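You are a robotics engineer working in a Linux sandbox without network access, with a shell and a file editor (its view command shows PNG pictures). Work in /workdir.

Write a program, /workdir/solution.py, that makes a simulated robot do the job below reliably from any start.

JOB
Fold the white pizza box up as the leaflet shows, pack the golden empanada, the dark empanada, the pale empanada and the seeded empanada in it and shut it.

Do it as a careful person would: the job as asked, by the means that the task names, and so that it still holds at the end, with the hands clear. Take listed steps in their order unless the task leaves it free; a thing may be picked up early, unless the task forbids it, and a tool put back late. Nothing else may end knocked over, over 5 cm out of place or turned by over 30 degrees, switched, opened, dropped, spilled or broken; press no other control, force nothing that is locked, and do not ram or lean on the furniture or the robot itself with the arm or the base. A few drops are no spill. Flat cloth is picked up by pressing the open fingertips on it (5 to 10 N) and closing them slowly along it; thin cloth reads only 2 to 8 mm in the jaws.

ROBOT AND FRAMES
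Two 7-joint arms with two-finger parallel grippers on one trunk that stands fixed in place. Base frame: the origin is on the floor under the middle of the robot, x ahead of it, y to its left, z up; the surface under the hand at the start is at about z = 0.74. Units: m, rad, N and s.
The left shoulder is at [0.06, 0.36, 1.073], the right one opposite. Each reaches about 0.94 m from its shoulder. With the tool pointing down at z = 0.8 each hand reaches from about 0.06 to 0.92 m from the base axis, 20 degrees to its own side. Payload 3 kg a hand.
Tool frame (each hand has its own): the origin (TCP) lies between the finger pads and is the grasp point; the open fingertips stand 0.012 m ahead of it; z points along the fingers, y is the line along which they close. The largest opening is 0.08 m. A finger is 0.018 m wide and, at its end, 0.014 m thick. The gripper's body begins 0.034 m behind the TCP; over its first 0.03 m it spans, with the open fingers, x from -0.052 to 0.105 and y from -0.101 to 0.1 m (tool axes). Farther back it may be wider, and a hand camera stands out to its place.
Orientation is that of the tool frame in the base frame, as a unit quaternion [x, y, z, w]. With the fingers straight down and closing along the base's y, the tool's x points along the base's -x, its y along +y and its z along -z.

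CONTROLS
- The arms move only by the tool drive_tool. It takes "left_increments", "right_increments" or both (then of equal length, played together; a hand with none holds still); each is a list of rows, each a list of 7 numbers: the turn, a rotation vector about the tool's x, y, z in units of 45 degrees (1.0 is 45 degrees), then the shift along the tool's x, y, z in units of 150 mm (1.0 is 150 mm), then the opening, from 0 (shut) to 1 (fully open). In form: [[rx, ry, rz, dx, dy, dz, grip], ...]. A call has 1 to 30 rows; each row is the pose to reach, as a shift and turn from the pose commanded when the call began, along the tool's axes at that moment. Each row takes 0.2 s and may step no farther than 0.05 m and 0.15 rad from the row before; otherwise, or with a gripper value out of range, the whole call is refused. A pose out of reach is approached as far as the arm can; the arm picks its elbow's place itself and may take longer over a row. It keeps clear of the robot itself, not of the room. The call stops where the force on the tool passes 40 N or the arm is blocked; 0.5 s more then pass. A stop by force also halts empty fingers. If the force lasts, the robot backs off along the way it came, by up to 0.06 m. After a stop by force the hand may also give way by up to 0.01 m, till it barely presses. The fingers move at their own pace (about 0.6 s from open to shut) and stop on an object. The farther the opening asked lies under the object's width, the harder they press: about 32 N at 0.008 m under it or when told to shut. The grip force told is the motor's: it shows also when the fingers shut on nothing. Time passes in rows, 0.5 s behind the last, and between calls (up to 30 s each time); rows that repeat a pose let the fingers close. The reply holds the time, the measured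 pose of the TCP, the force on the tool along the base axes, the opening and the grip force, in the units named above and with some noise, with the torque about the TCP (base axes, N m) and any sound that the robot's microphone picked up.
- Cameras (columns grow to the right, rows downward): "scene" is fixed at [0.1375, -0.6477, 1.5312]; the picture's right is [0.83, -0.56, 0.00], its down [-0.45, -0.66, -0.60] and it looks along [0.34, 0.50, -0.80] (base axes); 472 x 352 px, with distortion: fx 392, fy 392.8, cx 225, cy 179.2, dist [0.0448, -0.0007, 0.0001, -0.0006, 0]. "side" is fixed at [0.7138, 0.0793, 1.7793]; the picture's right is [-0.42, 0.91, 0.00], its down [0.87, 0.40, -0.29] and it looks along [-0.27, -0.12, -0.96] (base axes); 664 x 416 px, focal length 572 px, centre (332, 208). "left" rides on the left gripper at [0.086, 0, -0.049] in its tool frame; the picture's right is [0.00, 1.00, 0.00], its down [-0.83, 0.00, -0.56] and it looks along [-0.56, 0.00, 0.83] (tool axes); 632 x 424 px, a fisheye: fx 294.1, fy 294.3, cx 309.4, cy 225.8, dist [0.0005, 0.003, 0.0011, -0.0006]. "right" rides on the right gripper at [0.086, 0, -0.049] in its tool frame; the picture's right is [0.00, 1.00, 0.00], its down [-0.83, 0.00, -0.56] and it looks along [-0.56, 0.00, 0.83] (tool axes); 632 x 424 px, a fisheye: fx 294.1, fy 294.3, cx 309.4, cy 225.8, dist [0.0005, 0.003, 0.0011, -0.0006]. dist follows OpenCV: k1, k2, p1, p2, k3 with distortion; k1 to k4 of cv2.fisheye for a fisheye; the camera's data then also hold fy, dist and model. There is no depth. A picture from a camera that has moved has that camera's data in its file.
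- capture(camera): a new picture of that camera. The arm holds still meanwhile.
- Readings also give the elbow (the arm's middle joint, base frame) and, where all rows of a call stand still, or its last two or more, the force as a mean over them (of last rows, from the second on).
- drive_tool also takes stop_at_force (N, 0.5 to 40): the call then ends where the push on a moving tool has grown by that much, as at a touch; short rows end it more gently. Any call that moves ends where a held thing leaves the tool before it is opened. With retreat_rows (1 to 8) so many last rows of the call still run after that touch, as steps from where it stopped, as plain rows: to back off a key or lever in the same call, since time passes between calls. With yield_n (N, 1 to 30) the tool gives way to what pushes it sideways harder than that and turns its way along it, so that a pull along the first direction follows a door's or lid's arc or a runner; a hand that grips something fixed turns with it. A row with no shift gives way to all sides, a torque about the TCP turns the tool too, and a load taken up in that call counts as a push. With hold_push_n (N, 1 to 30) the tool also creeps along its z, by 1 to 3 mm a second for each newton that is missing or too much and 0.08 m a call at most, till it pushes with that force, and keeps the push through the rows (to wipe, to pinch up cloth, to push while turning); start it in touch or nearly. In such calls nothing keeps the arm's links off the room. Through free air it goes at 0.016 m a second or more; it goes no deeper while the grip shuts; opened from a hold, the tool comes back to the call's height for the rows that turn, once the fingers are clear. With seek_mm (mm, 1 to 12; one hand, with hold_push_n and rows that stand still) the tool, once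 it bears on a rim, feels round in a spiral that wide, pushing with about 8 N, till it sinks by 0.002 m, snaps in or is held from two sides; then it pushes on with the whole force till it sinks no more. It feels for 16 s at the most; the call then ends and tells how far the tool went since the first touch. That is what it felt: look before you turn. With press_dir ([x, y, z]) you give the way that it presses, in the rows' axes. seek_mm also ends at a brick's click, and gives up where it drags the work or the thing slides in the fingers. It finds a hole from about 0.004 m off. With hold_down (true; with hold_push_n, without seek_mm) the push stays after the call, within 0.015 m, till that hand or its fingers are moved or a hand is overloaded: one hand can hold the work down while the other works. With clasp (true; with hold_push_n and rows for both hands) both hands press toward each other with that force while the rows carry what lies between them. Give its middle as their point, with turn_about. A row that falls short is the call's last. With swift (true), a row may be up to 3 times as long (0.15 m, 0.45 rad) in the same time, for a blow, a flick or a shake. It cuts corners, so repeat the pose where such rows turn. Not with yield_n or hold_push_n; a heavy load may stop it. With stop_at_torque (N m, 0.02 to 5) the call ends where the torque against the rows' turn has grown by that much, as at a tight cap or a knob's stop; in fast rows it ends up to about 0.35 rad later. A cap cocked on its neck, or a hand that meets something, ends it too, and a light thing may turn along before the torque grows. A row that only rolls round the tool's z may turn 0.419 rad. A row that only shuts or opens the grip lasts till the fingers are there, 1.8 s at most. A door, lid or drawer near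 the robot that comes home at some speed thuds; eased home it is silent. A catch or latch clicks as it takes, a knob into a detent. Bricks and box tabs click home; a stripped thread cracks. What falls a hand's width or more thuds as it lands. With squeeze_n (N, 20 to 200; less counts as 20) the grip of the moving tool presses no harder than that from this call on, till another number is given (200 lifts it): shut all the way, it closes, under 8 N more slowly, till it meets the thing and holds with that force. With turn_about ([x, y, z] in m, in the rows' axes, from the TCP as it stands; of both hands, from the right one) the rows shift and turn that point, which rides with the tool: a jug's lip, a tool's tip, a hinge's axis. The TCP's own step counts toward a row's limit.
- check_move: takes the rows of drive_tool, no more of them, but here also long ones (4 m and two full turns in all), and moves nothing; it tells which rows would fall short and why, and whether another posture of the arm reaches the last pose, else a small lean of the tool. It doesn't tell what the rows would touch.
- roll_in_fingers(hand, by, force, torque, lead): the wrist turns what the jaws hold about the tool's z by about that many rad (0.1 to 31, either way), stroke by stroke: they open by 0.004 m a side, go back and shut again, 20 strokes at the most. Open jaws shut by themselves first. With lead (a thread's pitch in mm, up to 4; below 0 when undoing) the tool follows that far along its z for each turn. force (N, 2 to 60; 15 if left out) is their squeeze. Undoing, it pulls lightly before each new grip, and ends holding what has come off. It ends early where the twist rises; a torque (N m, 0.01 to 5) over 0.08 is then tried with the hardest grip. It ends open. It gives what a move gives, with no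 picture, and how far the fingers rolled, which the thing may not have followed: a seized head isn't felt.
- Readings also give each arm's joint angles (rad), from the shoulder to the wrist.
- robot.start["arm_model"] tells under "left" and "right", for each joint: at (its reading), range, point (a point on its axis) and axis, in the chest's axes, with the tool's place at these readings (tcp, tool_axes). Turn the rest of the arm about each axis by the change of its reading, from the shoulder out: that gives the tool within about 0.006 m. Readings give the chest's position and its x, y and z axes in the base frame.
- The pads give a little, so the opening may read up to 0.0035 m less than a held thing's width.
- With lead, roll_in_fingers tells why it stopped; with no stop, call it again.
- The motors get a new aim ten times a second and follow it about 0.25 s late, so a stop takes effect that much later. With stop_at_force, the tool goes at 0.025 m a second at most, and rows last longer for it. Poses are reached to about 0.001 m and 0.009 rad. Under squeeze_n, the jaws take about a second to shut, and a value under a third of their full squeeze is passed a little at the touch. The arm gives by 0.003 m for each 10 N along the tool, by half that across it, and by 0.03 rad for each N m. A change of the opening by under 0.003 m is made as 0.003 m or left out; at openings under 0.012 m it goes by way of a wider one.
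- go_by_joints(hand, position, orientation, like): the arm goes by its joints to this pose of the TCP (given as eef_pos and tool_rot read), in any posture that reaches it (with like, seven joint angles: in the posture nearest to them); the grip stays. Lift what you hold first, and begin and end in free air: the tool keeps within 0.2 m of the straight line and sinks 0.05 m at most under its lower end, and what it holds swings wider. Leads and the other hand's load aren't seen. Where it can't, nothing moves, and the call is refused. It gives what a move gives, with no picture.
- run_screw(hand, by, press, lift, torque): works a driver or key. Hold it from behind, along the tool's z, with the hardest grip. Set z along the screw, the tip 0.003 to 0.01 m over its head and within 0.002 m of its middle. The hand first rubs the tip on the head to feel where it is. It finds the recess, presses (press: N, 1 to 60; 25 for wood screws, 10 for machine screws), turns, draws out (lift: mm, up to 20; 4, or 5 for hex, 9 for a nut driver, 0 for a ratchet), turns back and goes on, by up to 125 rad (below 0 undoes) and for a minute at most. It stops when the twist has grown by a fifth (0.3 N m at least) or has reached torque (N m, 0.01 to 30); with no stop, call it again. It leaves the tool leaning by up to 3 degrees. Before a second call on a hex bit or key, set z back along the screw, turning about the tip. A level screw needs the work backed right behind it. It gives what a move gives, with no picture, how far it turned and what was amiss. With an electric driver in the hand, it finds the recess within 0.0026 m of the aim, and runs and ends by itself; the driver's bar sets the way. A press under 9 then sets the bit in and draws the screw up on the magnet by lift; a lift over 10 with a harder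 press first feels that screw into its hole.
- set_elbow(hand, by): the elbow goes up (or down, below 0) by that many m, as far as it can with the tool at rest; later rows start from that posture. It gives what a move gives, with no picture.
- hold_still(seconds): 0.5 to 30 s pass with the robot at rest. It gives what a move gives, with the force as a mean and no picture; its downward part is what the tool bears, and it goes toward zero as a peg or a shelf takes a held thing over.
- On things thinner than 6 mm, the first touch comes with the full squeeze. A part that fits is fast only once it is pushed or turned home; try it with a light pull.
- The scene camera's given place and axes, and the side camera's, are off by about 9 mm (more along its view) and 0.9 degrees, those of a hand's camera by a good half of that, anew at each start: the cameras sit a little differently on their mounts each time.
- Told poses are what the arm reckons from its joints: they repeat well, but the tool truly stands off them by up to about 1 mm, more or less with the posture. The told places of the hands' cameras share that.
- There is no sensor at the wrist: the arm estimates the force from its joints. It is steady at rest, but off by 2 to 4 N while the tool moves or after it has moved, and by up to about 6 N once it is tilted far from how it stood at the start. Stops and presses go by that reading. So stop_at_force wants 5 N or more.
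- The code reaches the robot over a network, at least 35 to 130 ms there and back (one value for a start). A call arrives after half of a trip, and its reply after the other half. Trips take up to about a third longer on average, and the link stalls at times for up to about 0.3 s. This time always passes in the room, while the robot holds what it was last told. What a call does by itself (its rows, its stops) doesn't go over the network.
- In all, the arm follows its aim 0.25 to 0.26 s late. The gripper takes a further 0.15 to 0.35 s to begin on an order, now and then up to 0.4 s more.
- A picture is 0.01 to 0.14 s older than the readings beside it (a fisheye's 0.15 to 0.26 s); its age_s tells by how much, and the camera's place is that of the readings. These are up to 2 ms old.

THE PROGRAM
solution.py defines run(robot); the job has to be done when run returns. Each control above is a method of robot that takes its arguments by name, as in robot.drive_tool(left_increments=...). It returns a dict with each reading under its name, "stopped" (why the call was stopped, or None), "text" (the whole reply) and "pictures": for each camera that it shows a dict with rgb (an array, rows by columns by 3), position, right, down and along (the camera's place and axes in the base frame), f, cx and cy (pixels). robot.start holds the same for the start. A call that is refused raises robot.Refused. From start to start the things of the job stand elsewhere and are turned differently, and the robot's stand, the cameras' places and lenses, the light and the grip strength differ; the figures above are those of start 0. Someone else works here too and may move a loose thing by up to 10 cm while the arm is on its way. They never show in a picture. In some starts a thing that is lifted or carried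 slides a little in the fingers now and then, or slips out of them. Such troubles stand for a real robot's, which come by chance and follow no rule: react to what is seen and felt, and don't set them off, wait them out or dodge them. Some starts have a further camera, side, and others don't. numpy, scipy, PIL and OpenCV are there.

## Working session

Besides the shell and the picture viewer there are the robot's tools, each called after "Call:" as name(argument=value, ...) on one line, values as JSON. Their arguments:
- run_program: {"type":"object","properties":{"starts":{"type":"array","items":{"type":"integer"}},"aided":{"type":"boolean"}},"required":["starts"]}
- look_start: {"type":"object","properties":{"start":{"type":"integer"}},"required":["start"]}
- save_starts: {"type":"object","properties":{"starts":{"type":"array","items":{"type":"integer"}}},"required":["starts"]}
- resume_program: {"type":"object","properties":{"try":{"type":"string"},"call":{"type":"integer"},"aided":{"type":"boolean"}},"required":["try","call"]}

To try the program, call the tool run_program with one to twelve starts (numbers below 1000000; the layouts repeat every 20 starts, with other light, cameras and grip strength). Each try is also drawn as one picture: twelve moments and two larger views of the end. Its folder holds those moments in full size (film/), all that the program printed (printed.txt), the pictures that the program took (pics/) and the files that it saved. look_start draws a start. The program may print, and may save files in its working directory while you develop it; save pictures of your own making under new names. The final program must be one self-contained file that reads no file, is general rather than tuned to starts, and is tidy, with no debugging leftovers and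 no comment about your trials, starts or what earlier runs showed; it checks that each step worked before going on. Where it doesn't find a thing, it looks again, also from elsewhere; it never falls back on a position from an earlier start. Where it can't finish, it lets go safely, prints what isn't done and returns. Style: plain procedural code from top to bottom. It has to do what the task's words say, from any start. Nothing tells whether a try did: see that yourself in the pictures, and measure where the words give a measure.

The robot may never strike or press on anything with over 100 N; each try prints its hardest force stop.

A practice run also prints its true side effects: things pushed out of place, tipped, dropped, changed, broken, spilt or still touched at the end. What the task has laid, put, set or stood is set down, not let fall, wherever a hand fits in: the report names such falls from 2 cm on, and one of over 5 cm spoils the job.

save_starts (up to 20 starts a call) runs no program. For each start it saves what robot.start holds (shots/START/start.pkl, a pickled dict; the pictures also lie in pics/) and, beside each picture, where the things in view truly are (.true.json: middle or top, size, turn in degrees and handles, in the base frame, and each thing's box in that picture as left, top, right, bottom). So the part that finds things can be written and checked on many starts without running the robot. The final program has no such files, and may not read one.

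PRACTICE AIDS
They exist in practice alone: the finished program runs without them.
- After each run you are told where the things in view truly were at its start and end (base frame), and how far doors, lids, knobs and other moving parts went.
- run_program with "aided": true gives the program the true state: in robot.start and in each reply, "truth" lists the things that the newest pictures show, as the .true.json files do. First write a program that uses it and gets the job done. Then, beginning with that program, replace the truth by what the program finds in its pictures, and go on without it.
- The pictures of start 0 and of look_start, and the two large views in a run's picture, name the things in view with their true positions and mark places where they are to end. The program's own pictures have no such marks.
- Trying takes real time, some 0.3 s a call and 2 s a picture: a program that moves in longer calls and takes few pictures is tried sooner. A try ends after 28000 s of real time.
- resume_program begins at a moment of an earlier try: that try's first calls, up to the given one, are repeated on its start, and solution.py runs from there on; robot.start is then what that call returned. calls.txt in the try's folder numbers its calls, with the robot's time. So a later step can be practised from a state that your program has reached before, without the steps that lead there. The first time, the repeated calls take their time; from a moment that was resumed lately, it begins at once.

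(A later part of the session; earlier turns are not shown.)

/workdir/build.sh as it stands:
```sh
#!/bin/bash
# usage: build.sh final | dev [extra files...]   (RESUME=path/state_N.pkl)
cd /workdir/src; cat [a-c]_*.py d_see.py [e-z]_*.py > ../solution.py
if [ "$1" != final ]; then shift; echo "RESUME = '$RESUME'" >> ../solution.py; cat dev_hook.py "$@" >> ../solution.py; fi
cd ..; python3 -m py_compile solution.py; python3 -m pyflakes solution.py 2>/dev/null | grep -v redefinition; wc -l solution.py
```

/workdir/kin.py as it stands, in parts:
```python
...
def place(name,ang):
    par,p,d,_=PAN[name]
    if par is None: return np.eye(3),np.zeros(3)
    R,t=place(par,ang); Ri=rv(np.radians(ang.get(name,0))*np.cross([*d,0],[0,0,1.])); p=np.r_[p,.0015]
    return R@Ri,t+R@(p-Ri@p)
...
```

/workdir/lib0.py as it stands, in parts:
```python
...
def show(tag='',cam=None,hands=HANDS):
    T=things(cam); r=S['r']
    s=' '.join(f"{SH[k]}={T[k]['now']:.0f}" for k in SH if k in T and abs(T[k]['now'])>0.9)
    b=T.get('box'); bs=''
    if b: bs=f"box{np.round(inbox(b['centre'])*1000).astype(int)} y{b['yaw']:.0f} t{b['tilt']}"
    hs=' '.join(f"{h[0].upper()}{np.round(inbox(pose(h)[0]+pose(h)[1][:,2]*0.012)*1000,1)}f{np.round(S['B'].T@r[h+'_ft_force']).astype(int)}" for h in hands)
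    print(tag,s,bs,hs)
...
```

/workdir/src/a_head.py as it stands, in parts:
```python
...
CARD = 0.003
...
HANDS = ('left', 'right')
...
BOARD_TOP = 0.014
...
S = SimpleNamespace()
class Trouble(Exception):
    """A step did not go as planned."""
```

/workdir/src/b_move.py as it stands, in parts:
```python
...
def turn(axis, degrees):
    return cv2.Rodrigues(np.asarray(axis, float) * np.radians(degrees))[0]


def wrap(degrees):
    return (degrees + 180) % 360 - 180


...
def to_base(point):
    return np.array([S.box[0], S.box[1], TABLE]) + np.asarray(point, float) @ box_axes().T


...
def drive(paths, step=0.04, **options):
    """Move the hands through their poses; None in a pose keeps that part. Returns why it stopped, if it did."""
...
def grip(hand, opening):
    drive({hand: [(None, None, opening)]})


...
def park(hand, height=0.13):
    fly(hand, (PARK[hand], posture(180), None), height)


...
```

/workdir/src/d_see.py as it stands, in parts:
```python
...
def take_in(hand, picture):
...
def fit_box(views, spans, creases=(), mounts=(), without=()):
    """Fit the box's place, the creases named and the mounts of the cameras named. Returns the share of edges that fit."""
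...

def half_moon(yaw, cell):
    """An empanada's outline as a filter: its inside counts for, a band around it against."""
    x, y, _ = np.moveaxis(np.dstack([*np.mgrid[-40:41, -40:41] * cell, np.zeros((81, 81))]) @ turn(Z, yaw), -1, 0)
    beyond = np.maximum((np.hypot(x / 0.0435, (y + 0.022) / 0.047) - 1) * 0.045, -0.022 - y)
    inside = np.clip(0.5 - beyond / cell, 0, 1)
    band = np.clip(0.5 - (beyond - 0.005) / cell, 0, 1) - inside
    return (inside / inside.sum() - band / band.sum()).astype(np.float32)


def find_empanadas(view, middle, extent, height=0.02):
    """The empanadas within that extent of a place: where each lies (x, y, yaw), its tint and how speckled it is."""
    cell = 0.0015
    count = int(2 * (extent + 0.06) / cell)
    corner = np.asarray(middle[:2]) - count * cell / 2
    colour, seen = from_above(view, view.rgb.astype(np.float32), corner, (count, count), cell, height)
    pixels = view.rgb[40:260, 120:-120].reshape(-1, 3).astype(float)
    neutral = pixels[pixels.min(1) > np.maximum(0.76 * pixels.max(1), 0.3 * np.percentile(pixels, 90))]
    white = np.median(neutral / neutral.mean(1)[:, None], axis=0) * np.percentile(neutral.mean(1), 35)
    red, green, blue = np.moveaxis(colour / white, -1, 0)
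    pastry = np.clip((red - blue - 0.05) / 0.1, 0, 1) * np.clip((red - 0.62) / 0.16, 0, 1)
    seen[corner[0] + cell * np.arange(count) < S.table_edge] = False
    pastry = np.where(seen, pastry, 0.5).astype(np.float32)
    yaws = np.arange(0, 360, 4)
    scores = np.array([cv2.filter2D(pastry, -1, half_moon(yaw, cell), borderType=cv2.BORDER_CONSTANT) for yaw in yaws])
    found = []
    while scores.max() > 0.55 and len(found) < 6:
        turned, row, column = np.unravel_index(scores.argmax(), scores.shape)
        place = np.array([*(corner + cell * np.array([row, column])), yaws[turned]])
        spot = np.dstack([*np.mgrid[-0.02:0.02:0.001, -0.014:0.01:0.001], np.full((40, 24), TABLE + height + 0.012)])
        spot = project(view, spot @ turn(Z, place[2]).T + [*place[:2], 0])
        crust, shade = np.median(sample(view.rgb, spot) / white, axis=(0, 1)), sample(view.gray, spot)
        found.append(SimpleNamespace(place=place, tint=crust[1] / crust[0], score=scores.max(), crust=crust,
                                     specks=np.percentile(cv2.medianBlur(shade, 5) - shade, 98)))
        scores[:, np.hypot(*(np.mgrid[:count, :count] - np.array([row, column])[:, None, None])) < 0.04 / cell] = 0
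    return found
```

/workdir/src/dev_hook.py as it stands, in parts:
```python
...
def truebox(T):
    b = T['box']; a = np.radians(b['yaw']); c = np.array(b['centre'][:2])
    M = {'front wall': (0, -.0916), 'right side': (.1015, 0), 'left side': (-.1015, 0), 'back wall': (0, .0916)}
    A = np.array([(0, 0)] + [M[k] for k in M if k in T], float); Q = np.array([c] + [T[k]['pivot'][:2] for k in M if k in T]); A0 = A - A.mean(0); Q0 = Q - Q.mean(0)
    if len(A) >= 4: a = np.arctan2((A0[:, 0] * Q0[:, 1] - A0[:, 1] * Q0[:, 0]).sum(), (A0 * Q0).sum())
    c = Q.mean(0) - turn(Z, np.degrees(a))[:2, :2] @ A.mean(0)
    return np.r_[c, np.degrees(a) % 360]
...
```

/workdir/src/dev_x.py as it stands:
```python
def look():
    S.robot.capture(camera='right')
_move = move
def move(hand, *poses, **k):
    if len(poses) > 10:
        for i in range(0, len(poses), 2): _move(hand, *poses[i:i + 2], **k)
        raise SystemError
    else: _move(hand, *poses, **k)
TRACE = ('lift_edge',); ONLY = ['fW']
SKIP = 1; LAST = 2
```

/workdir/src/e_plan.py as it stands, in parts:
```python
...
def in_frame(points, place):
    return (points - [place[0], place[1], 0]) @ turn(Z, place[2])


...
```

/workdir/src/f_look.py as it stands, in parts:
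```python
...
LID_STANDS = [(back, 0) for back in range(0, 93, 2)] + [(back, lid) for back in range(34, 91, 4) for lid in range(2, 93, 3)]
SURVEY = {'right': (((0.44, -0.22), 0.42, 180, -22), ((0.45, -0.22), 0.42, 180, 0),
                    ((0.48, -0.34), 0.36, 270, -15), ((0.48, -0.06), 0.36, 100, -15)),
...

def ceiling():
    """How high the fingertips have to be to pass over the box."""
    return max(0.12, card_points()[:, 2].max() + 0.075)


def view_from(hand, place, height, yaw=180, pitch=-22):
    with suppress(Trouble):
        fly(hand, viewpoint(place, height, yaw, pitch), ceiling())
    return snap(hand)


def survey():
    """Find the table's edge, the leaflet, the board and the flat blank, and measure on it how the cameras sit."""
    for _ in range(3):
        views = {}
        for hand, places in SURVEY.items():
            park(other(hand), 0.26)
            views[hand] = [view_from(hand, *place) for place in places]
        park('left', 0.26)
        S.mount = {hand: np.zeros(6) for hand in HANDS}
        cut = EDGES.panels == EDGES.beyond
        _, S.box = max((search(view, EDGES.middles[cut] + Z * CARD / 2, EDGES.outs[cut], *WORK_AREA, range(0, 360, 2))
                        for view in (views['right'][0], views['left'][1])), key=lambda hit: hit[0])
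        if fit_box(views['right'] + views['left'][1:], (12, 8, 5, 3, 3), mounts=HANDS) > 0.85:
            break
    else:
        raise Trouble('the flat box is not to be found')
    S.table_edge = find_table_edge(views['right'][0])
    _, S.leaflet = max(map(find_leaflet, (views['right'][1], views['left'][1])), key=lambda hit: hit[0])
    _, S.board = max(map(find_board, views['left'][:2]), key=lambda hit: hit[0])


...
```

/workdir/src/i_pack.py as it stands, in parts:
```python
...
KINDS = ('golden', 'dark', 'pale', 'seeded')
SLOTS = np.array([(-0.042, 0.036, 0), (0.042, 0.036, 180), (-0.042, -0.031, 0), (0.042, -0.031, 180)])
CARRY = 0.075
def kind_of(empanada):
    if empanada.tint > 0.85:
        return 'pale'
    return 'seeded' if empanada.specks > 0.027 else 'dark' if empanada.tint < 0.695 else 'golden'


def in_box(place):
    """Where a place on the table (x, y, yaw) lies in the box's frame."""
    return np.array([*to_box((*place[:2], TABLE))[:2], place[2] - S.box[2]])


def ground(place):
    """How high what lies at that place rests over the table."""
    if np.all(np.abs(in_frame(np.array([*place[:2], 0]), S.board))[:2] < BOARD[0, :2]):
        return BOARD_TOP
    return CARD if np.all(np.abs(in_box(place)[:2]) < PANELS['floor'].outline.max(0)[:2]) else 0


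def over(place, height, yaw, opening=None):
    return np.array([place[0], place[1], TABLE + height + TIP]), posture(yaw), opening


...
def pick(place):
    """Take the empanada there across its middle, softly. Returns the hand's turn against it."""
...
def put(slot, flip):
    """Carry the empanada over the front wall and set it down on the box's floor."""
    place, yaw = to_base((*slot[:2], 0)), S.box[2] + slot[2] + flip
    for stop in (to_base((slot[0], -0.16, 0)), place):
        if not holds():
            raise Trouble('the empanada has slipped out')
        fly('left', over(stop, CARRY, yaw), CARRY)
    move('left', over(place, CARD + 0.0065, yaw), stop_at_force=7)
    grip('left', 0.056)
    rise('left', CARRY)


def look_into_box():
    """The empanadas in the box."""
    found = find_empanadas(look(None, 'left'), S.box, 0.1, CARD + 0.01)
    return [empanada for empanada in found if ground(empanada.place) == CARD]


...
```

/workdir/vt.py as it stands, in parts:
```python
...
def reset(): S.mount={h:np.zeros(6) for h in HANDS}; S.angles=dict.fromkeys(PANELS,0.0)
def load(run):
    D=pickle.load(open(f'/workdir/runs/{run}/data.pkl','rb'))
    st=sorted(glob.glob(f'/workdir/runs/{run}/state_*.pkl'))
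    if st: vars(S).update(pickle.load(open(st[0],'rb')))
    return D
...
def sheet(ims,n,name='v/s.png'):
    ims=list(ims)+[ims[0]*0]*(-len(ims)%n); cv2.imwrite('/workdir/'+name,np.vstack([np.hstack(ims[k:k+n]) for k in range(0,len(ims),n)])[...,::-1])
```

```bash
cd /workdir; sed -n '1,/pick/p' runs/064_start2/printed.txt | cut -c1-175 | sed 's/ F90 T81 I98//; s/ nF90 fF90//'; echo; sed -n '1,/pick/p' runs/064_start3/printed.txt | grep -v " look " | cut -c1-150; grep -A12 -m1 "pick" runs/064_start3/printed.txt | cut -c1-150
cat > t4.py <<'E'
exec(open('vt.py').read())
ims=[]
for run in ('064_start2','064_start3'):
    D=load(run); L=[d for d in D if 'look_into_box' in d['stack']]
    ims+=[d['pic']['rgb'][30:330,130:-130] for d in L[1:5]]
sheet(ims,4)
E
python3 t4.py
```

```text
survey [  0.475  -0.224 153.209] leaflet [ 0.732 -0.15  -2.   ] board [ 0.498  0.248 24.   ] edge 0.274
   true [  0.474  -0.227 153.177]
  30 look [  0.474  -0.224 153.217] exp -0 -0 -0 sh1.00  err -0.4 2.7 -0.0 
[30] fold_up near wall 155.752
  57 look [  0.478  -0.225 153.297] exp 3 0 -0 sh0.97 nW87 nF-13 nB-12 err -0.3 3.0 -0.2 
[57] fold_up far wall 155.752
  84 look [  0.479  -0.227 153.309] exp 2 -1 -0 sh0.97 nW87 fW88 nF-13 fF-18 nB-12 fB-18 err -0.2 2.8 -0.0 
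[84] slide [  0.52  -0.23 182.  ]
  97 look [  0.521  -0.23  181.94 ] exp 1 -0 0 sh1.00 nW87 fW88 nF-12 fF-18 nB-12 fB-18 err 0.8 3.1 -0.2 
[97] fold_ear near front ear 146.903
   !109 stopped in row 3 (left hand): the held thing left the tool ['action', 'g', 'fold_ear', 'follow']
  122 look [  0.521  -0.229 181.497] exp 1 1 0 sh0.96 nW87 fW88 nF85 fF-18 nB-12 fB-18 err 0.8 3.0 -0.0 
[122] fold_ear near back ear 150.442
  144 look [  0.521  -0.229 181.577] exp 0 0 -0 sh0.96 nW86 fW88 nF84 fF-19 nB86 fB-18 err 1.0 3.0 -0.1 
[144] fold_ear far front ear 146.903
  166 look [  0.521  -0.23  181.546] exp -0 -0 0 sh0.94 nW86 fW89 nF85 fF82 nB86 fB-18 err 0.7 2.8 -0.1 
[166] fold_ear far back ear 150.442
  189 look [  0.521  -0.23  181.502] exp 0 -0 0 sh0.95 nW87 fW87 nF85 fF83 nB86 fB87 err 0.7 2.6 -0.2 
[189] slide [  0.49  -0.27 180.  ]
  202 look [  0.491  -0.269 180.108] exp 1 1 -0 sh0.95 nW86 fW87 nF85 fF82 nB87 fB87 err 0.8 3.0 0.0 
[202] fold_front
   !246 heard: click, click ['attempt', 'g', 'fold_front']
  265 look [  0.492  -0.269 180.086] exp 1 -0 0 sh0.84 nW90 fW90 F90 T92 I97 nB86 fB87 err 0.4 3.1 -0.1 T=80
[265] slide [  0.54  -0.07 154.  ]
  278 look [  0.54   -0.071 153.935] exp 1 -1 0 sh0.91 nW91 fW90 nB87 fB87 err -0.7 2.1 -0.1 
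[278] fold_up near wing 157.522
  305 look [  0.542  -0.071 153.943] exp 1 0 -0 sh0.90 nW91 fW90 nG92 nB86 fB87 err -0.3 1.8 -0.2 
[305] fold_up far wing 157.522
  333 look [  0.543  -0.074 153.885] exp 3 -2 0 sh0.87 nW91 fW90 nG92 fG93 nB86 fB87 err -0.6 1.9 -0.1 
[333] slide [  0.5   -0.08 184.  ]
  346 look [  0.501  -0.08  183.925] exp 1 -0 0 sh0.86 nW91 fW90 nG92 fG94 nB86 fB88 err -0.2 2.4 -0.2 
[346] fold_up flap 134.513
  376 look [  0.503  -0.084 183.877] exp 2 -3 0 sh0.80 nW91 fW90 Fl79 nG91 fG94 nB86 fB87 err 0.6 1.9 -0.2 
[376] lift_lid
  399 look [  0.504  -0.084 184.096] exp 1 -0 -0 sh0.84 nW92 fW90 Bk24 Lid-3 Fl82 nG92 fG90 nB87 fB88 err 0.4 2.2 -0.1 
[399] raise_back
  422 look [  0.504  -0.083 184.2  ] exp 0 0 -0 sh0.86 nW91 fW90 Bk35 Lid-1 Fl80 nG92 fG90 nB86 fB87 err 0.2 2.2 -0.0 
  426 look [  0.504  -0.085 184.134] exp 0 -2 0 sh0.85 nW91 fW91 Bk36 Lid-2 Fl82 nG92 fG91 nB87 fB87 err 0.3 0.5 0.0 
      emp 
      emp dark0.80 gold0.79 seed0.70 pale0.67
[429] pick [  0.482   0.18  108.   ]

survey [  0.532  -0.13  154.795] leaflet [ 0.748 -0.234  0.   ] board [ 0.714  0.292 51.   ] edge 0.32
   true [  0.532  -0.13  155.685]
[31] fold_up near wall 155.752
[59] slide [  0.49  -0.2  152.  ]
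[72] fold_up far wall 155.752
[99] slide [  0.52  -0.23 182.  ]
[112] fold_ear near front ear 146.903
   !124 stopped in row 6 (left hand): the held thing left the tool ['action', 'g', 'fold_ear', 'follow']
[137] fold_ear near back ear 150.442
   !149 stopped in row 3 (right hand): the held thing left the tool ['action', 'g', 'fold_ear', 'follow']
[162] fold_ear far front ear 146.903
   !176 stopped in row 4 (left hand): the held thing left the tool ['action', 'g', 'fold_ear', 'follow']
[189] fold_ear far back ear 150.442
[211] fold_front
   !257 heard: click, click ['attempt', 'g', 'fold_front']
[276] slide [  0.55  -0.07 156.  ]
[289] fold_up near wing 157.522
[317] fold_up far wing 157.522
[343] slide [  0.5   -0.08 184.  ]
[356] fold_up flap 134.513
the box has moved
[374] fold_up flap 134.513
[402] lift_lid
[425] raise_back
      emp 
   !454 left hand OOR: row 12 (row 12: the arm is stretched; short by 0.025 m and 0.0 rad) ['view_from', 'fly', 'reach']
   !456 left hand OOR: row 1 (row 1: the arm is stretched; short by 0.023 m and 0.0 rad) ['view_from', 'fly', 'reach']
   !458 left hand OOR: row 1 (row 1: the arm is stretched; short by 0.022 m and 0.0 rad) ['view_from', 'fly', 'reach']
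      emp seed0.82 pale0.78 dark0.73 gold0.70
[461] pick [  0.7     0.368 312.   ]
[461] pick [  0.7     0.368 312.   ]
[475] put [-0.042  0.036  0.   ] -180.0
  484 look [  0.504  -0.084 182.993] exp -0 -0 0 sh0.88 nW90 fW89 F90 T81 I98 Bk34 Lid-2 Fl84 nG92 fG90 nF90 fF90 nB87 fB87 err 0.3 0.1 0.7 
      emp gold0.56[-35  34  -3]
   !485 left hand OOR: row 12 (row 12: the arm is stretched; short by 0.029 m and 0.0 rad) ['view_from', 'fly', 'reach']
   !487 left hand OOR: row 1 (row 1: the arm is stretched; short by 0.025 m and 0.0 rad) ['view_from', 'fly', 'reach']
   !489 left hand OOR: row 1 (row 1: the arm is stretched; short by 0.022 m and 0.0 rad) ['view_from', 'fly', 'reach']
      emp seed0.82 pale0.79 dark0.74
[492] pick [  0.649   0.305 328.   ]
[506] put [  0.042   0.036 180.   ] -180.0
  515 look [  0.504  -0.084 183.019] exp -0 0 -0 sh0.89 nW90 fW89 F90 T81 I98 Bk34 Lid-2 Fl84 nG92 fG90 nF90 fF90 nB87 fB86 err 0.3 0.4 0.7 
      emp dark0.58[ 40  33 169]
   !516 left hand OOR: row 12 (row 12: the arm is stretched; short by 0.026 m and 0.0 rad) ['view_from', 'fly', 'reach']
```

View /workdir/v/s.png

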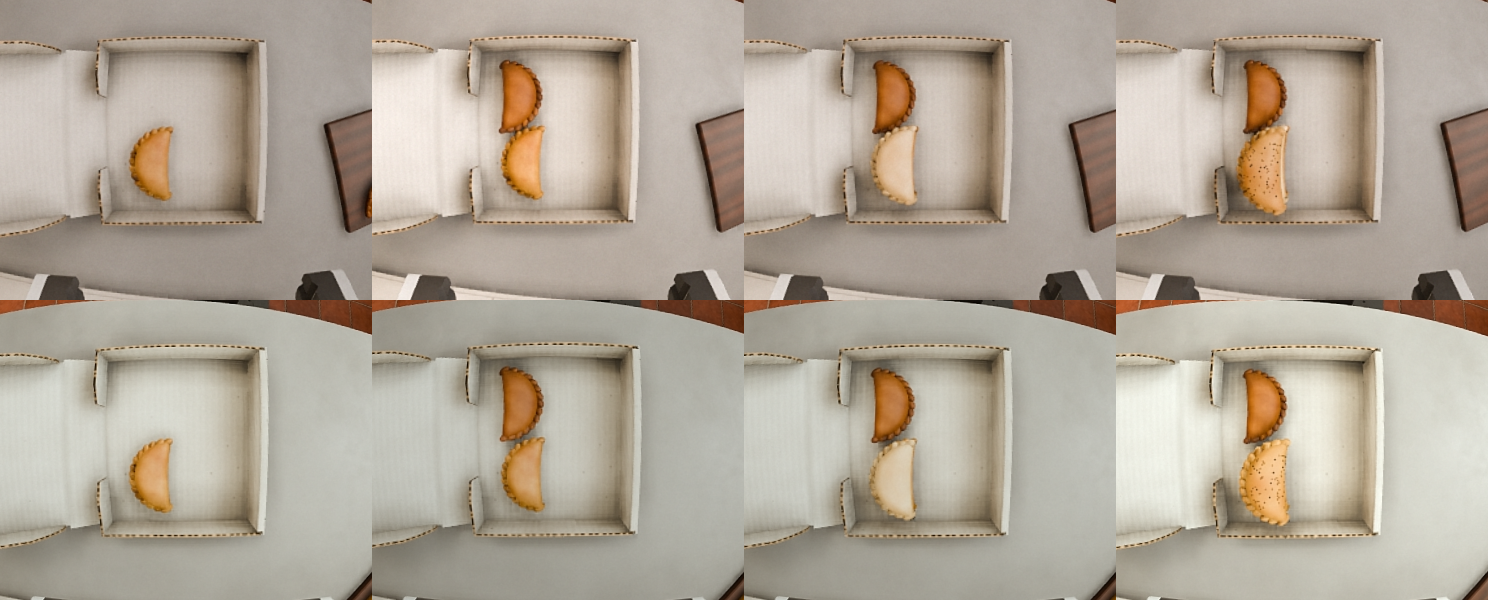

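```bash
cd /workdir; ls -la --time-style=full-iso runs/064_start2 runs/064_start3 | grep -E "calls|film.png|state_30|state_31|state_42|data" | cut -c30-; ls runs/064_start2/pics | wc -l
cat > t4.py <<'E'
exec(open('vt.py').read())
for run in ('064_start2','064_start3','056_start1','056_start18'):
  D=load(run); V=[take_in(d['hand'],d['pic']) for d in D[:8]]; V=V[:4]+V[5:]; tb=truebox(D[8]['T'])
  for tol in (1e-4,1e-8):
    import scipy.optimize as so
    least_squares=lambda *a,**k: so.least_squares(*a,**{**k,'ftol':tol})
    reset(); S.box=tb+[.005,.005,1]; sh=fit_box(V,(12,8,5,3,3),mounts=HANDS); print(run,tol,round(sh,2),np.round(in_box(tb)[:2]*1000,1),round(wrap(tb[2]-S.box[2]),2),*[np.round(S.mount[h]*1000,1) for h in HANDS])
ims=[]
for run in ('064_start2','064_start3'):
    D=load(run); L=[d for d in D if 'look_into_box' in d['stack']]
    v=take_in('left',L[3]['pic']); pixels = v.rgb[40:260, 120:-120].reshape(-1, 3).astype(float)
    neutral = pixels[pixels.min(1) > np.maximum(0.76 * pixels.max(1), 0.3 * np.percentile(pixels, 90))]
    white = np.median(neutral / neutral.mean(1)[:, None], axis=0) * np.percentile(neutral.mean(1), 35)
    c=cv2.GaussianBlur(v.rgb/white,(0,0),1)[50:280,200:420]; r,g,b=np.moveaxis(c,-1,0)
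    for m in ((r-b)/.4,(r-b)/r/.4,(r-.4),(r-g)/.2): ims.append(cv2.resize(cv2.applyColorMap((np.clip(m,0,1)*255).astype(np.uint8),cv2.COLORMAP_JET)[...,::-1],None,fx=1.6,fy=1.6))
sheet(ims,4)
E
python3 t4.py
```

```text
14675 1970-01-01 00:00:00.000000000 +0000 calls.txt
95606 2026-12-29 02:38:29.683754660 +0000 data.pkl
10628 1970-01-01 00:00:00.000000000 +0000 film.png
 1281 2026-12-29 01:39:04.844942462 +0000 state_30.pkl
 1357 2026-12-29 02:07:35.514749675 +0000 state_305.pkl
 1380 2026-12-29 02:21:12.776877169 +0000 state_422.pkl
 1387 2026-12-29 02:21:35.747425618 +0000 state_426.pkl
17756 1970-01-01 00:00:00.000000000 +0000 calls.txt
13568 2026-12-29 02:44:36.439772194 +0000 data.pkl
18346 1970-01-01 00:00:00.000000000 +0000 film.png
 1281 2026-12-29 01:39:07.943785120 +0000 state_31.pkl
 1357 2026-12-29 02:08:04.431058724 +0000 state_317.pkl
 1380 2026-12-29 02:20:08.259415860 +0000 state_425.pkl
228
064_start2 0.0001 0.94 [-0.4  2.8] -0.03 [-4.8  5.7  1.7  1.2 12.2  4. ] [ 3.1 -4.5 -6.8  4.4  4.1 -6.7]
064_start2 1e-08 0.94 [-0.4  2.8] -0.03 [-4.8  5.7  1.7  1.2 12.2  4. ] [ 3.2 -4.5 -6.8  4.3  4.1 -6.7]
064_start3 0.0001 0.93 [-0.3 -0. ] 0.89 [ 0.3 -5.1 -0.4  8.3 -3.3  8.8] [ 2.3  0.9 -1.5 -9.1 -3.1 15. ]
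064_start3 1e-08 0.93 [-0.3 -0. ] 0.89 [ 0.3 -5.1 -0.4  8.3 -3.3  8.8] [ 2.3  0.9 -1.5 -9.1 -3.1 15. ]
056_start1 0.0001 0.96 [-0.7  1.5] 0.07 [ 4.1  1.7 11.9 11.   5.1  2.3] [ 0.1  2.1  9.8  7.  -4.9 -3.6]
056_start1 1e-08 0.96 [-0.7  1.5] 0.07 [ 4.1  1.7 11.9 11.   5.1  2.3] [ 0.1  2.1  9.8  7.  -4.9 -3.6]
056_start18 0.0001 0.96 [-0.9  0.4] -0.07 [ 0.9 -2.5  0.9  2.2  3.   1.7] [-1.1  3.  -3.4 -1.   4.4  6.3]
056_start18 1e-08 0.96 [-0.9  0.4] -0.07 [ 0.9 -2.5  0.9  2.2  3.   1.7] [-1.1  3.  -3.4 -1.   4.4  6.3]
```

View /workdir/v/s.png

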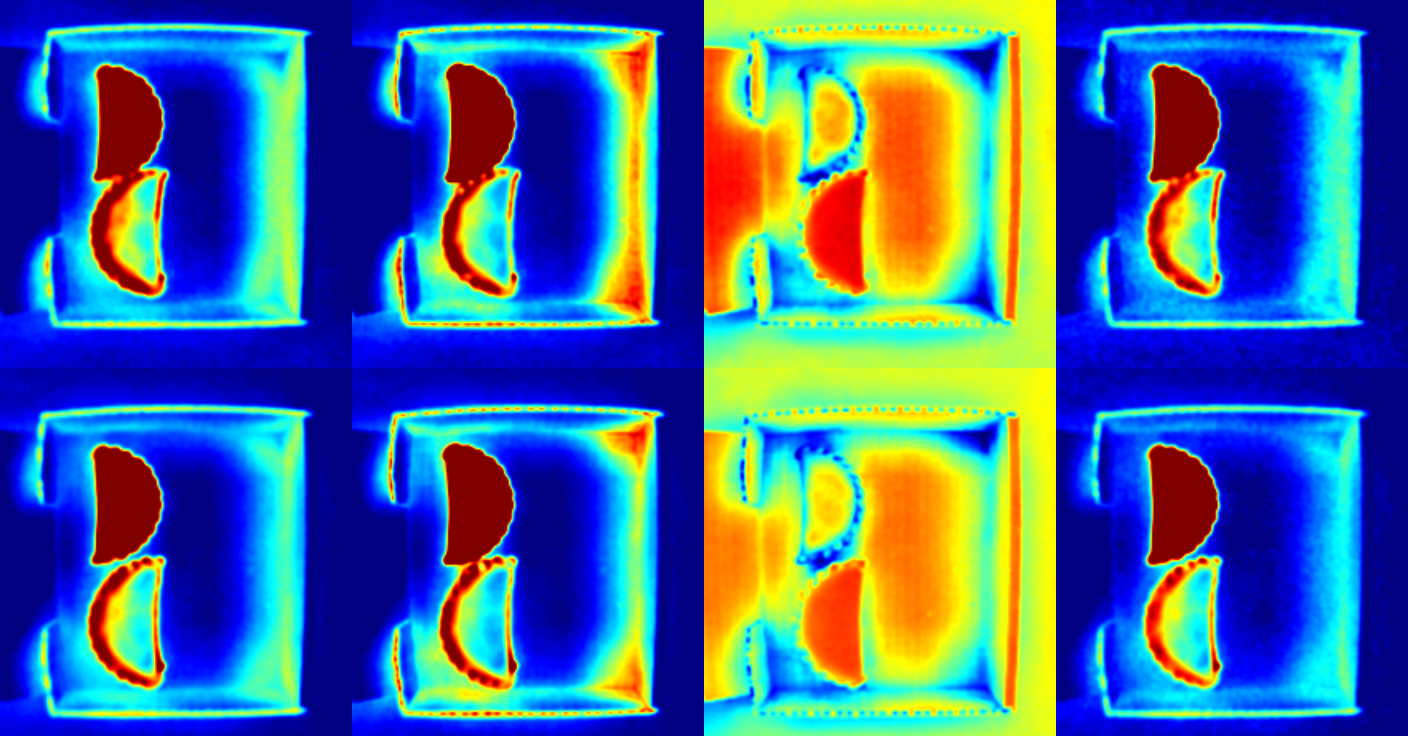

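```bash
cd /workdir; head -5 runs/064_start2/calls.txt; ls -la --time-style=full-iso runs/047_*/data.pkl runs/056_*/data.pkl runs/056_start1/state_32.pkl| cut -c30-; python3 - <<'E'
import os,glob,re
for run in ('056_start1','064_start2'):
    T={}
    for l in open(f'runs/{run}/calls.txt'):
        m=re.match(r'\s*(\d+)\D+?([\d.]+)',l)
        if m: T[int(m[1])]=float(m[2])
    st=sorted((int(f.split('_')[-1][:-4]),os.path.getmtime(f)) for f in glob.glob(f'runs/{run}/state_*.pkl'))
    print(run,' | '.join(f'{b[0]}: {b[0]-a[0]}c {T[b[0]]-T[a[0]]:.0f}s {b[1]-a[1]:.0f}r' for a,b in zip(st,st[1:])))
E
```

```text
1 1.8 s drive_tool
2 3.6 s drive_tool
3 4.6 s hold_still
4 4.7 s capture
5 6.5 s drive_tool
5532 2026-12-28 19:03:11.078448660 +0000 runs/047_start12/data.pkl
5973 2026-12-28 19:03:13.271915133 +0000 runs/047_start19/data.pkl
6362 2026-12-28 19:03:15.642448878 +0000 runs/047_start5/data.pkl
5975 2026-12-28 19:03:09.198644864 +0000 runs/047_start6/data.pkl
4034 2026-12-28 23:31:06.939217187 +0000 runs/056_start1/data.pkl
1234 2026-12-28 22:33:14.175051167 +0000 runs/056_start1/state_32.pkl
1560 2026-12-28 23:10:20.075157579 +0000 runs/056_start18/data.pkl
056_start1 51: 19c 34s 113r | 75: 24c 49s 185r | 100: 25c 49s 182r | 115: 15c 18s 65r | 141: 26c 54s 190r | 169: 28c 56s 198r | 184: 15c 20s 73r | 208: 24c 51s 172r | 230: 22c 47s 166r | 254: 24c 49s 167r | 275: 21c 46s 151r | 290: 15c 20s 50r | 343: 53c 89s 287r | 358: 15c 24s 61r | 382: 24c 50s 124r | 410: 28c 56s 200r | 425: 15c 20s 66r | 452: 27c 56s 198r | 474: 22c 41s 163r | 495: 21c 42s 158r | 562: 67c 86s 276r | 590: 28c 55s 221r
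064_start2 57: 27c 54s 181r | 84: 27c 59s 162r | 97: 13c 22s 48r | 122: 25c 54s 177r | 144: 22c 49s 171r | 166: 22c 52s 162r | 189: 23c 52s 151r | 202: 13c 20s 50r | 265: 63c 98s 333r | 278: 13c 26s 86r | 305: 27c 55s 190r | 333: 28c 58s 203r | 346: 13c 21s 79r | 376: 30c 62s 210r | 399: 23c 43s 162r | 422: 23c 47s 164r | 426: 4c 10s 23r | 452: 26c 39s 113r | 478: 26c 44s 128r | 503: 25c 38s 111r | 528: 25c 37s 119r | 544: 16c 26s 69r | 560: 16c 26s 70r | 576: 16c 26s 67r | 592: 16c 27s 70r | 608: 16c 26s 74r | 624: 16c 27s 66r | 640: 16c 27s 64r
```

```bash
cd /workdir
python3 - <<'E'
p='src/d_see.py'; s=open(p).read()
s=s.replace("""    pastry = np.clip((red - blue - 0.05) / 0.1, 0, 1) * np.clip((red - 0.62) / 0.16, 0, 1)
""","""    pastry = np.clip((red - blue - 0.5 * np.maximum(1.15 - red, 0) - 0.06) / 0.08, 0, 1)
""").replace("red, green, blue = np.moveaxis(colour / white, -1, 0)","red, _, blue = np.moveaxis(colour / white, -1, 0)")
open(p,'w').write(s)
p='src/f_look.py'; s=open(p).read()
a=s.index("SURVEY = {"); b=s.index("def ceiling")
s=s[:a]+'''SURVEY = {'right': (((0.44, -0.22), 0.42, 180, -22), ((0.45, -0.22), 0.42, 180, 0), ((0.46, -0.42), 0.33, 180, -22),
                    ((0.48, -0.22), 0.33, 270, -15), ((0.48, -0.18), 0.33, 100, -15), ((0.46, 0.02), 0.33, 180, -22)),
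          'left': (((0.50, 0.22), 0.42, 180, -22), ((0.46, -0.10), 0.40, 180, -22),
                   ((0.48, -0.10), 0.33, 80, -15), ((0.44, -0.22), 0.33, 225, -10))}


'''+s[b:]
s=s.replace("views['right'] + views['left'][1:], (12, 8, 5, 3, 3), mounts=HANDS) > 0.85","views['right'] + views['left'], (12, 8, 5, 3, 3), mounts=HANDS) > 0.8")
open(p,'w').write(s)
E
sed -i 's/while scores.max() > 0.55 and/while scores.max() > THR and/' src/d_see.py
cat > t2.py <<'E'
exec(open('vt.py').read())
THR=.35; rows={}
for r in sys.argv[1:]:
    D=load(r); last=None
    for i,d in enumerate(D):
        if 'pack' not in d['stack'] or 'look_into_box' in d['stack'] and i>len(D)-30 and r.startswith('064'): continue
        if 'find_loose' in d['stack'] and not any('empanada' in k and t['centre'][2]>.76 and t['centre'][1]>0 for k,t in d['T'].items()): continue
        v=take_in(d['hand'],d['pic']); S.mount=d['mount']; S.box=d['box']
        a=d.get('emp') or ((S.box,.1,.013) if 'look_into_box' in d['stack'] else (S.board,.25,.024))
        tr={k:np.array(t['centre']) for k,t in d['T'].items() if 'empanada' in k}
        kind='box' if 'look_into_box' in d['stack'] else 'loose' if 'find_loose' in d['stack'] else 'pick'
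        for f in find_empanadas(v,*a):
            if kind=='box' and ground(f.place)!=CARD or kind=='pick' and np.linalg.norm(f.place[:2]-a[0][:2])>.03 or kind=='loose' and ground(f.place)==CARD: continue
            near=[k for k in tr if np.linalg.norm(tr[k][:2]-f.place[:2])<.02]; k=max(near,key=lambda k:tr[k][2]) if near else '-'
            rows.setdefault((kind,k[:4]),[]).append(f'{f.score:.2f}'+('' if k=='-' or kind_of(f)==k.split()[0] else '!'))
for k in sorted(rows): print(*k,*sorted(rows[k])[::-1 if k[1]=='-' else 1][:14])
E
python3 t2.py 056_start1 064_start2 064_start3
```

```text
box - 0.54 0.53 0.53 0.53 0.52 0.52 0.40 0.38
box dark 0.77 0.78 0.78 0.79 0.79 0.80 0.83 0.84! 0.85 0.85
box gold 0.69 0.70 0.73 0.74 0.81 0.84
box pale 0.58 0.59
box seed 0.48 0.49 0.49 0.53 0.53 0.53
loose - 0.53 0.51 0.51 0.49 0.44 0.44 0.44 0.43 0.43 0.41 0.41 0.41 0.41 0.39
loose dark 0.78 0.79 0.79 0.79 0.80 0.80
loose gold 0.72 0.72 0.73
loose pale 0.77 0.77 0.77 0.77 0.78 0.78 0.79 0.79
loose seed 0.73 0.74 0.74 0.74 0.75 0.75 0.75 0.75 0.75 0.75
pick dark 0.76 0.77 0.80 0.80!
pick gold 0.73 0.74 0.77 0.78
pick pale 0.77 0.78 0.82 0.83
pick seed 0.71 0.73 0.78 0.79
```

```bash
cd /workdir; python3 - <<'E'
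p='src/d_see.py'; s=open(p).read()
s=s.replace("while scores.max() > THR and","while scores.max() > 0.5 and")
a=s.index("def half_moon"); b=s.index("    inside = np.clip(0.5 - beyond")
s=s[:a]+'''def beyond_rim(points):
    """How far points, given in an empanada's own frame, lie outside its outline."""
    x, y = points[..., 0], points[..., 1]
    return np.maximum((np.hypot(x / 0.0435, (y + 0.022) / 0.047) - 1) * 0.045, -0.022 - y)


def half_moon(yaw, cell):
    """An empanada's outline as a filter: its inside counts for, a band around it against."""
    beyond = beyond_rim(np.dstack(np.mgrid[-40:41, -40:41] * cell) @ turn(Z, yaw)[:2, :2])
'''+s[b:]
s=s.replace(", crust=crust,",",")
open(p,'w').write(s)

p='src/i_pack.py'; s=open(p).read()
s=s.replace("SLOTS = np.array([(-0.042, 0.036, 0), (0.042, 0.036, 180), (-0.042, -0.031, 0), (0.042, -0.031, 180)])",
"""SLOTS = np.array([(-0.045, 0.037, 0), (0.045, 0.037, 180), (-0.045, -0.031, 0), (0.045, -0.031, 180)])
FOOTPRINT = np.array([(0.0435 * np.cos(a), 0.047 * np.sin(a) - 0.022, 0) for a in np.linspace(0, np.pi, 9)]
                     + [(x, -0.022, 0) for x in (-0.022, 0, 0.022)] + [(0, 0, 0)]
                     + [(x, y, 0) for x in (-0.009, 0.009) for y in (-0.04, 0.04)])""")
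s=s.replace("""    if empanada.tint > 0.85:
        return 'pale'
    return 'seeded' if empanada.specks > 0.027 else 'dark' if empanada.tint < 0.695 else 'golden'
""","""    if not 0.69 < empanada.tint < 0.85:
        return 'pale' if empanada.tint > 0.8 else 'dark'
    return 'seeded' if empanada.specks > 0.027 else 'golden'
""")
a=s.index("def look_into_box")
s=s[:a]+'''def look_into_box(laid):
    """Where empanadas lie in the box, in its frame: those seen, and any that was laid there and does not show."""
    found = find_empanadas(look(None, 'left'), S.box, 0.1, CARD + 0.01)
    seen = [in_box(empanada.place) for empanada in found if ground(empanada.place) == CARD]
    return seen + [place for place in laid if all(np.linalg.norm((place - other)[:2]) > 0.035 for other in seen)]


def room_among(packed):
    """The place for one more empanada and the fingers: the first free slot, moved as far as it takes to clear the others."""
    def cost(place):
        points = FOOTPRINT @ turn(Z, place[2]).T + [*place[:2], 0]
        overlap = sum(np.maximum(-beyond_rim(in_frame(points, other)), 0).sum() for other in packed)
        return 2 * overlap + min(np.linalg.norm(place - slot) + 0.01 * (k // 2) + 0.001 * k for k, slot in enumerate(SLOTS))

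    return min((np.array([x, y, yaw]) for x in np.arange(-0.048, 0.049, 0.003) for y in np.arange(-0.033, 0.042, 0.002)
                for yaw in (0, 180)), key=cost)


def find_loose(places):
    """The empanadas outside the box, sought from over these places, in the order in which they are to be packed."""
    for middle in places:
        view = view_from('left', (min(middle[0], 0.62), min(middle[1], 0.36)), 0.34)
        found = [empanada for empanada in find_empanadas(view, middle, 0.22, BOARD_TOP + 0.01)
                 if ground(empanada.place) != CARD and empanada.score > 0.6]
        if found:
            return sorted(found, key=lambda empanada: KINDS.index(kind_of(empanada)))
    return []


def pack():
    """Lay the empanadas into the box, the back row first, till all four lie there and none outside."""
    park('right', ceiling())
    laid = []
    for _ in range(10):
        packed, board = look_into_box(laid), S.board[:2]
        elsewhere = [(board + to_base(-Y * 0.1)[:2]) / 2, to_base(-Y * 0.14), board + (0.1, 0.1), board - (0.1, -0.1)]
        loose = find_loose([board] + (elsewhere if len(packed) < len(KINDS) else []))
        if not loose:
            if len(packed) < len(KINDS):
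                raise Trouble('an empanada is not to be found')
            park('left', ceiling())
            return
        try:
            slot = room_among(packed)
            put(slot, pick(loose[0].place))
            laid.append(slot)
        except Trouble as trouble:
            print(trouble)
            grip('left', 0.058)
    raise Trouble('the empanadas do not get into the box')
'''
s=s.replace("""    move('left', over(place, CARD + 0.0065, yaw), stop_at_force=7)
""","""    drive({'left': [over(place, CARD + 0.0065, yaw)]}, stop_at_force=7)
""")
open(p,'w').write(s)
E
cat > t4.py <<'E'
exec(open('vt.py').read())
P=[]
for k in range(4): t=time.time(); P.append(room_among(P)); print(P[-1],time.time()-t)
P=[np.array([0.,0.01,40])]
for k in range(3): P.append(room_among(P)); print(P[-1])
E
python3 t4.py; echo "LAST = 1" > src/dev_x.py; ./build.sh dev dev_x.py; (for i in $(seq 40); do sleep 10; top -bn1 | sed -n 3p | cut -c1-40; done > v/top.txt 2>&1 &)
```

```text
[-0.045  0.037  0.   ] 0.06181764602661133
[  0.045   0.037 180.   ] 0.1026918888092041
[-0.045 -0.031  0.   ] 0.15158700942993164
[  0.045  -0.031 180.   ] 0.19073033332824707
[  0.048  -0.033 180.   ]
[-0.045 -0.033  0.   ]
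[-0.048  0.041  0.   ]
1389 solution.py
```

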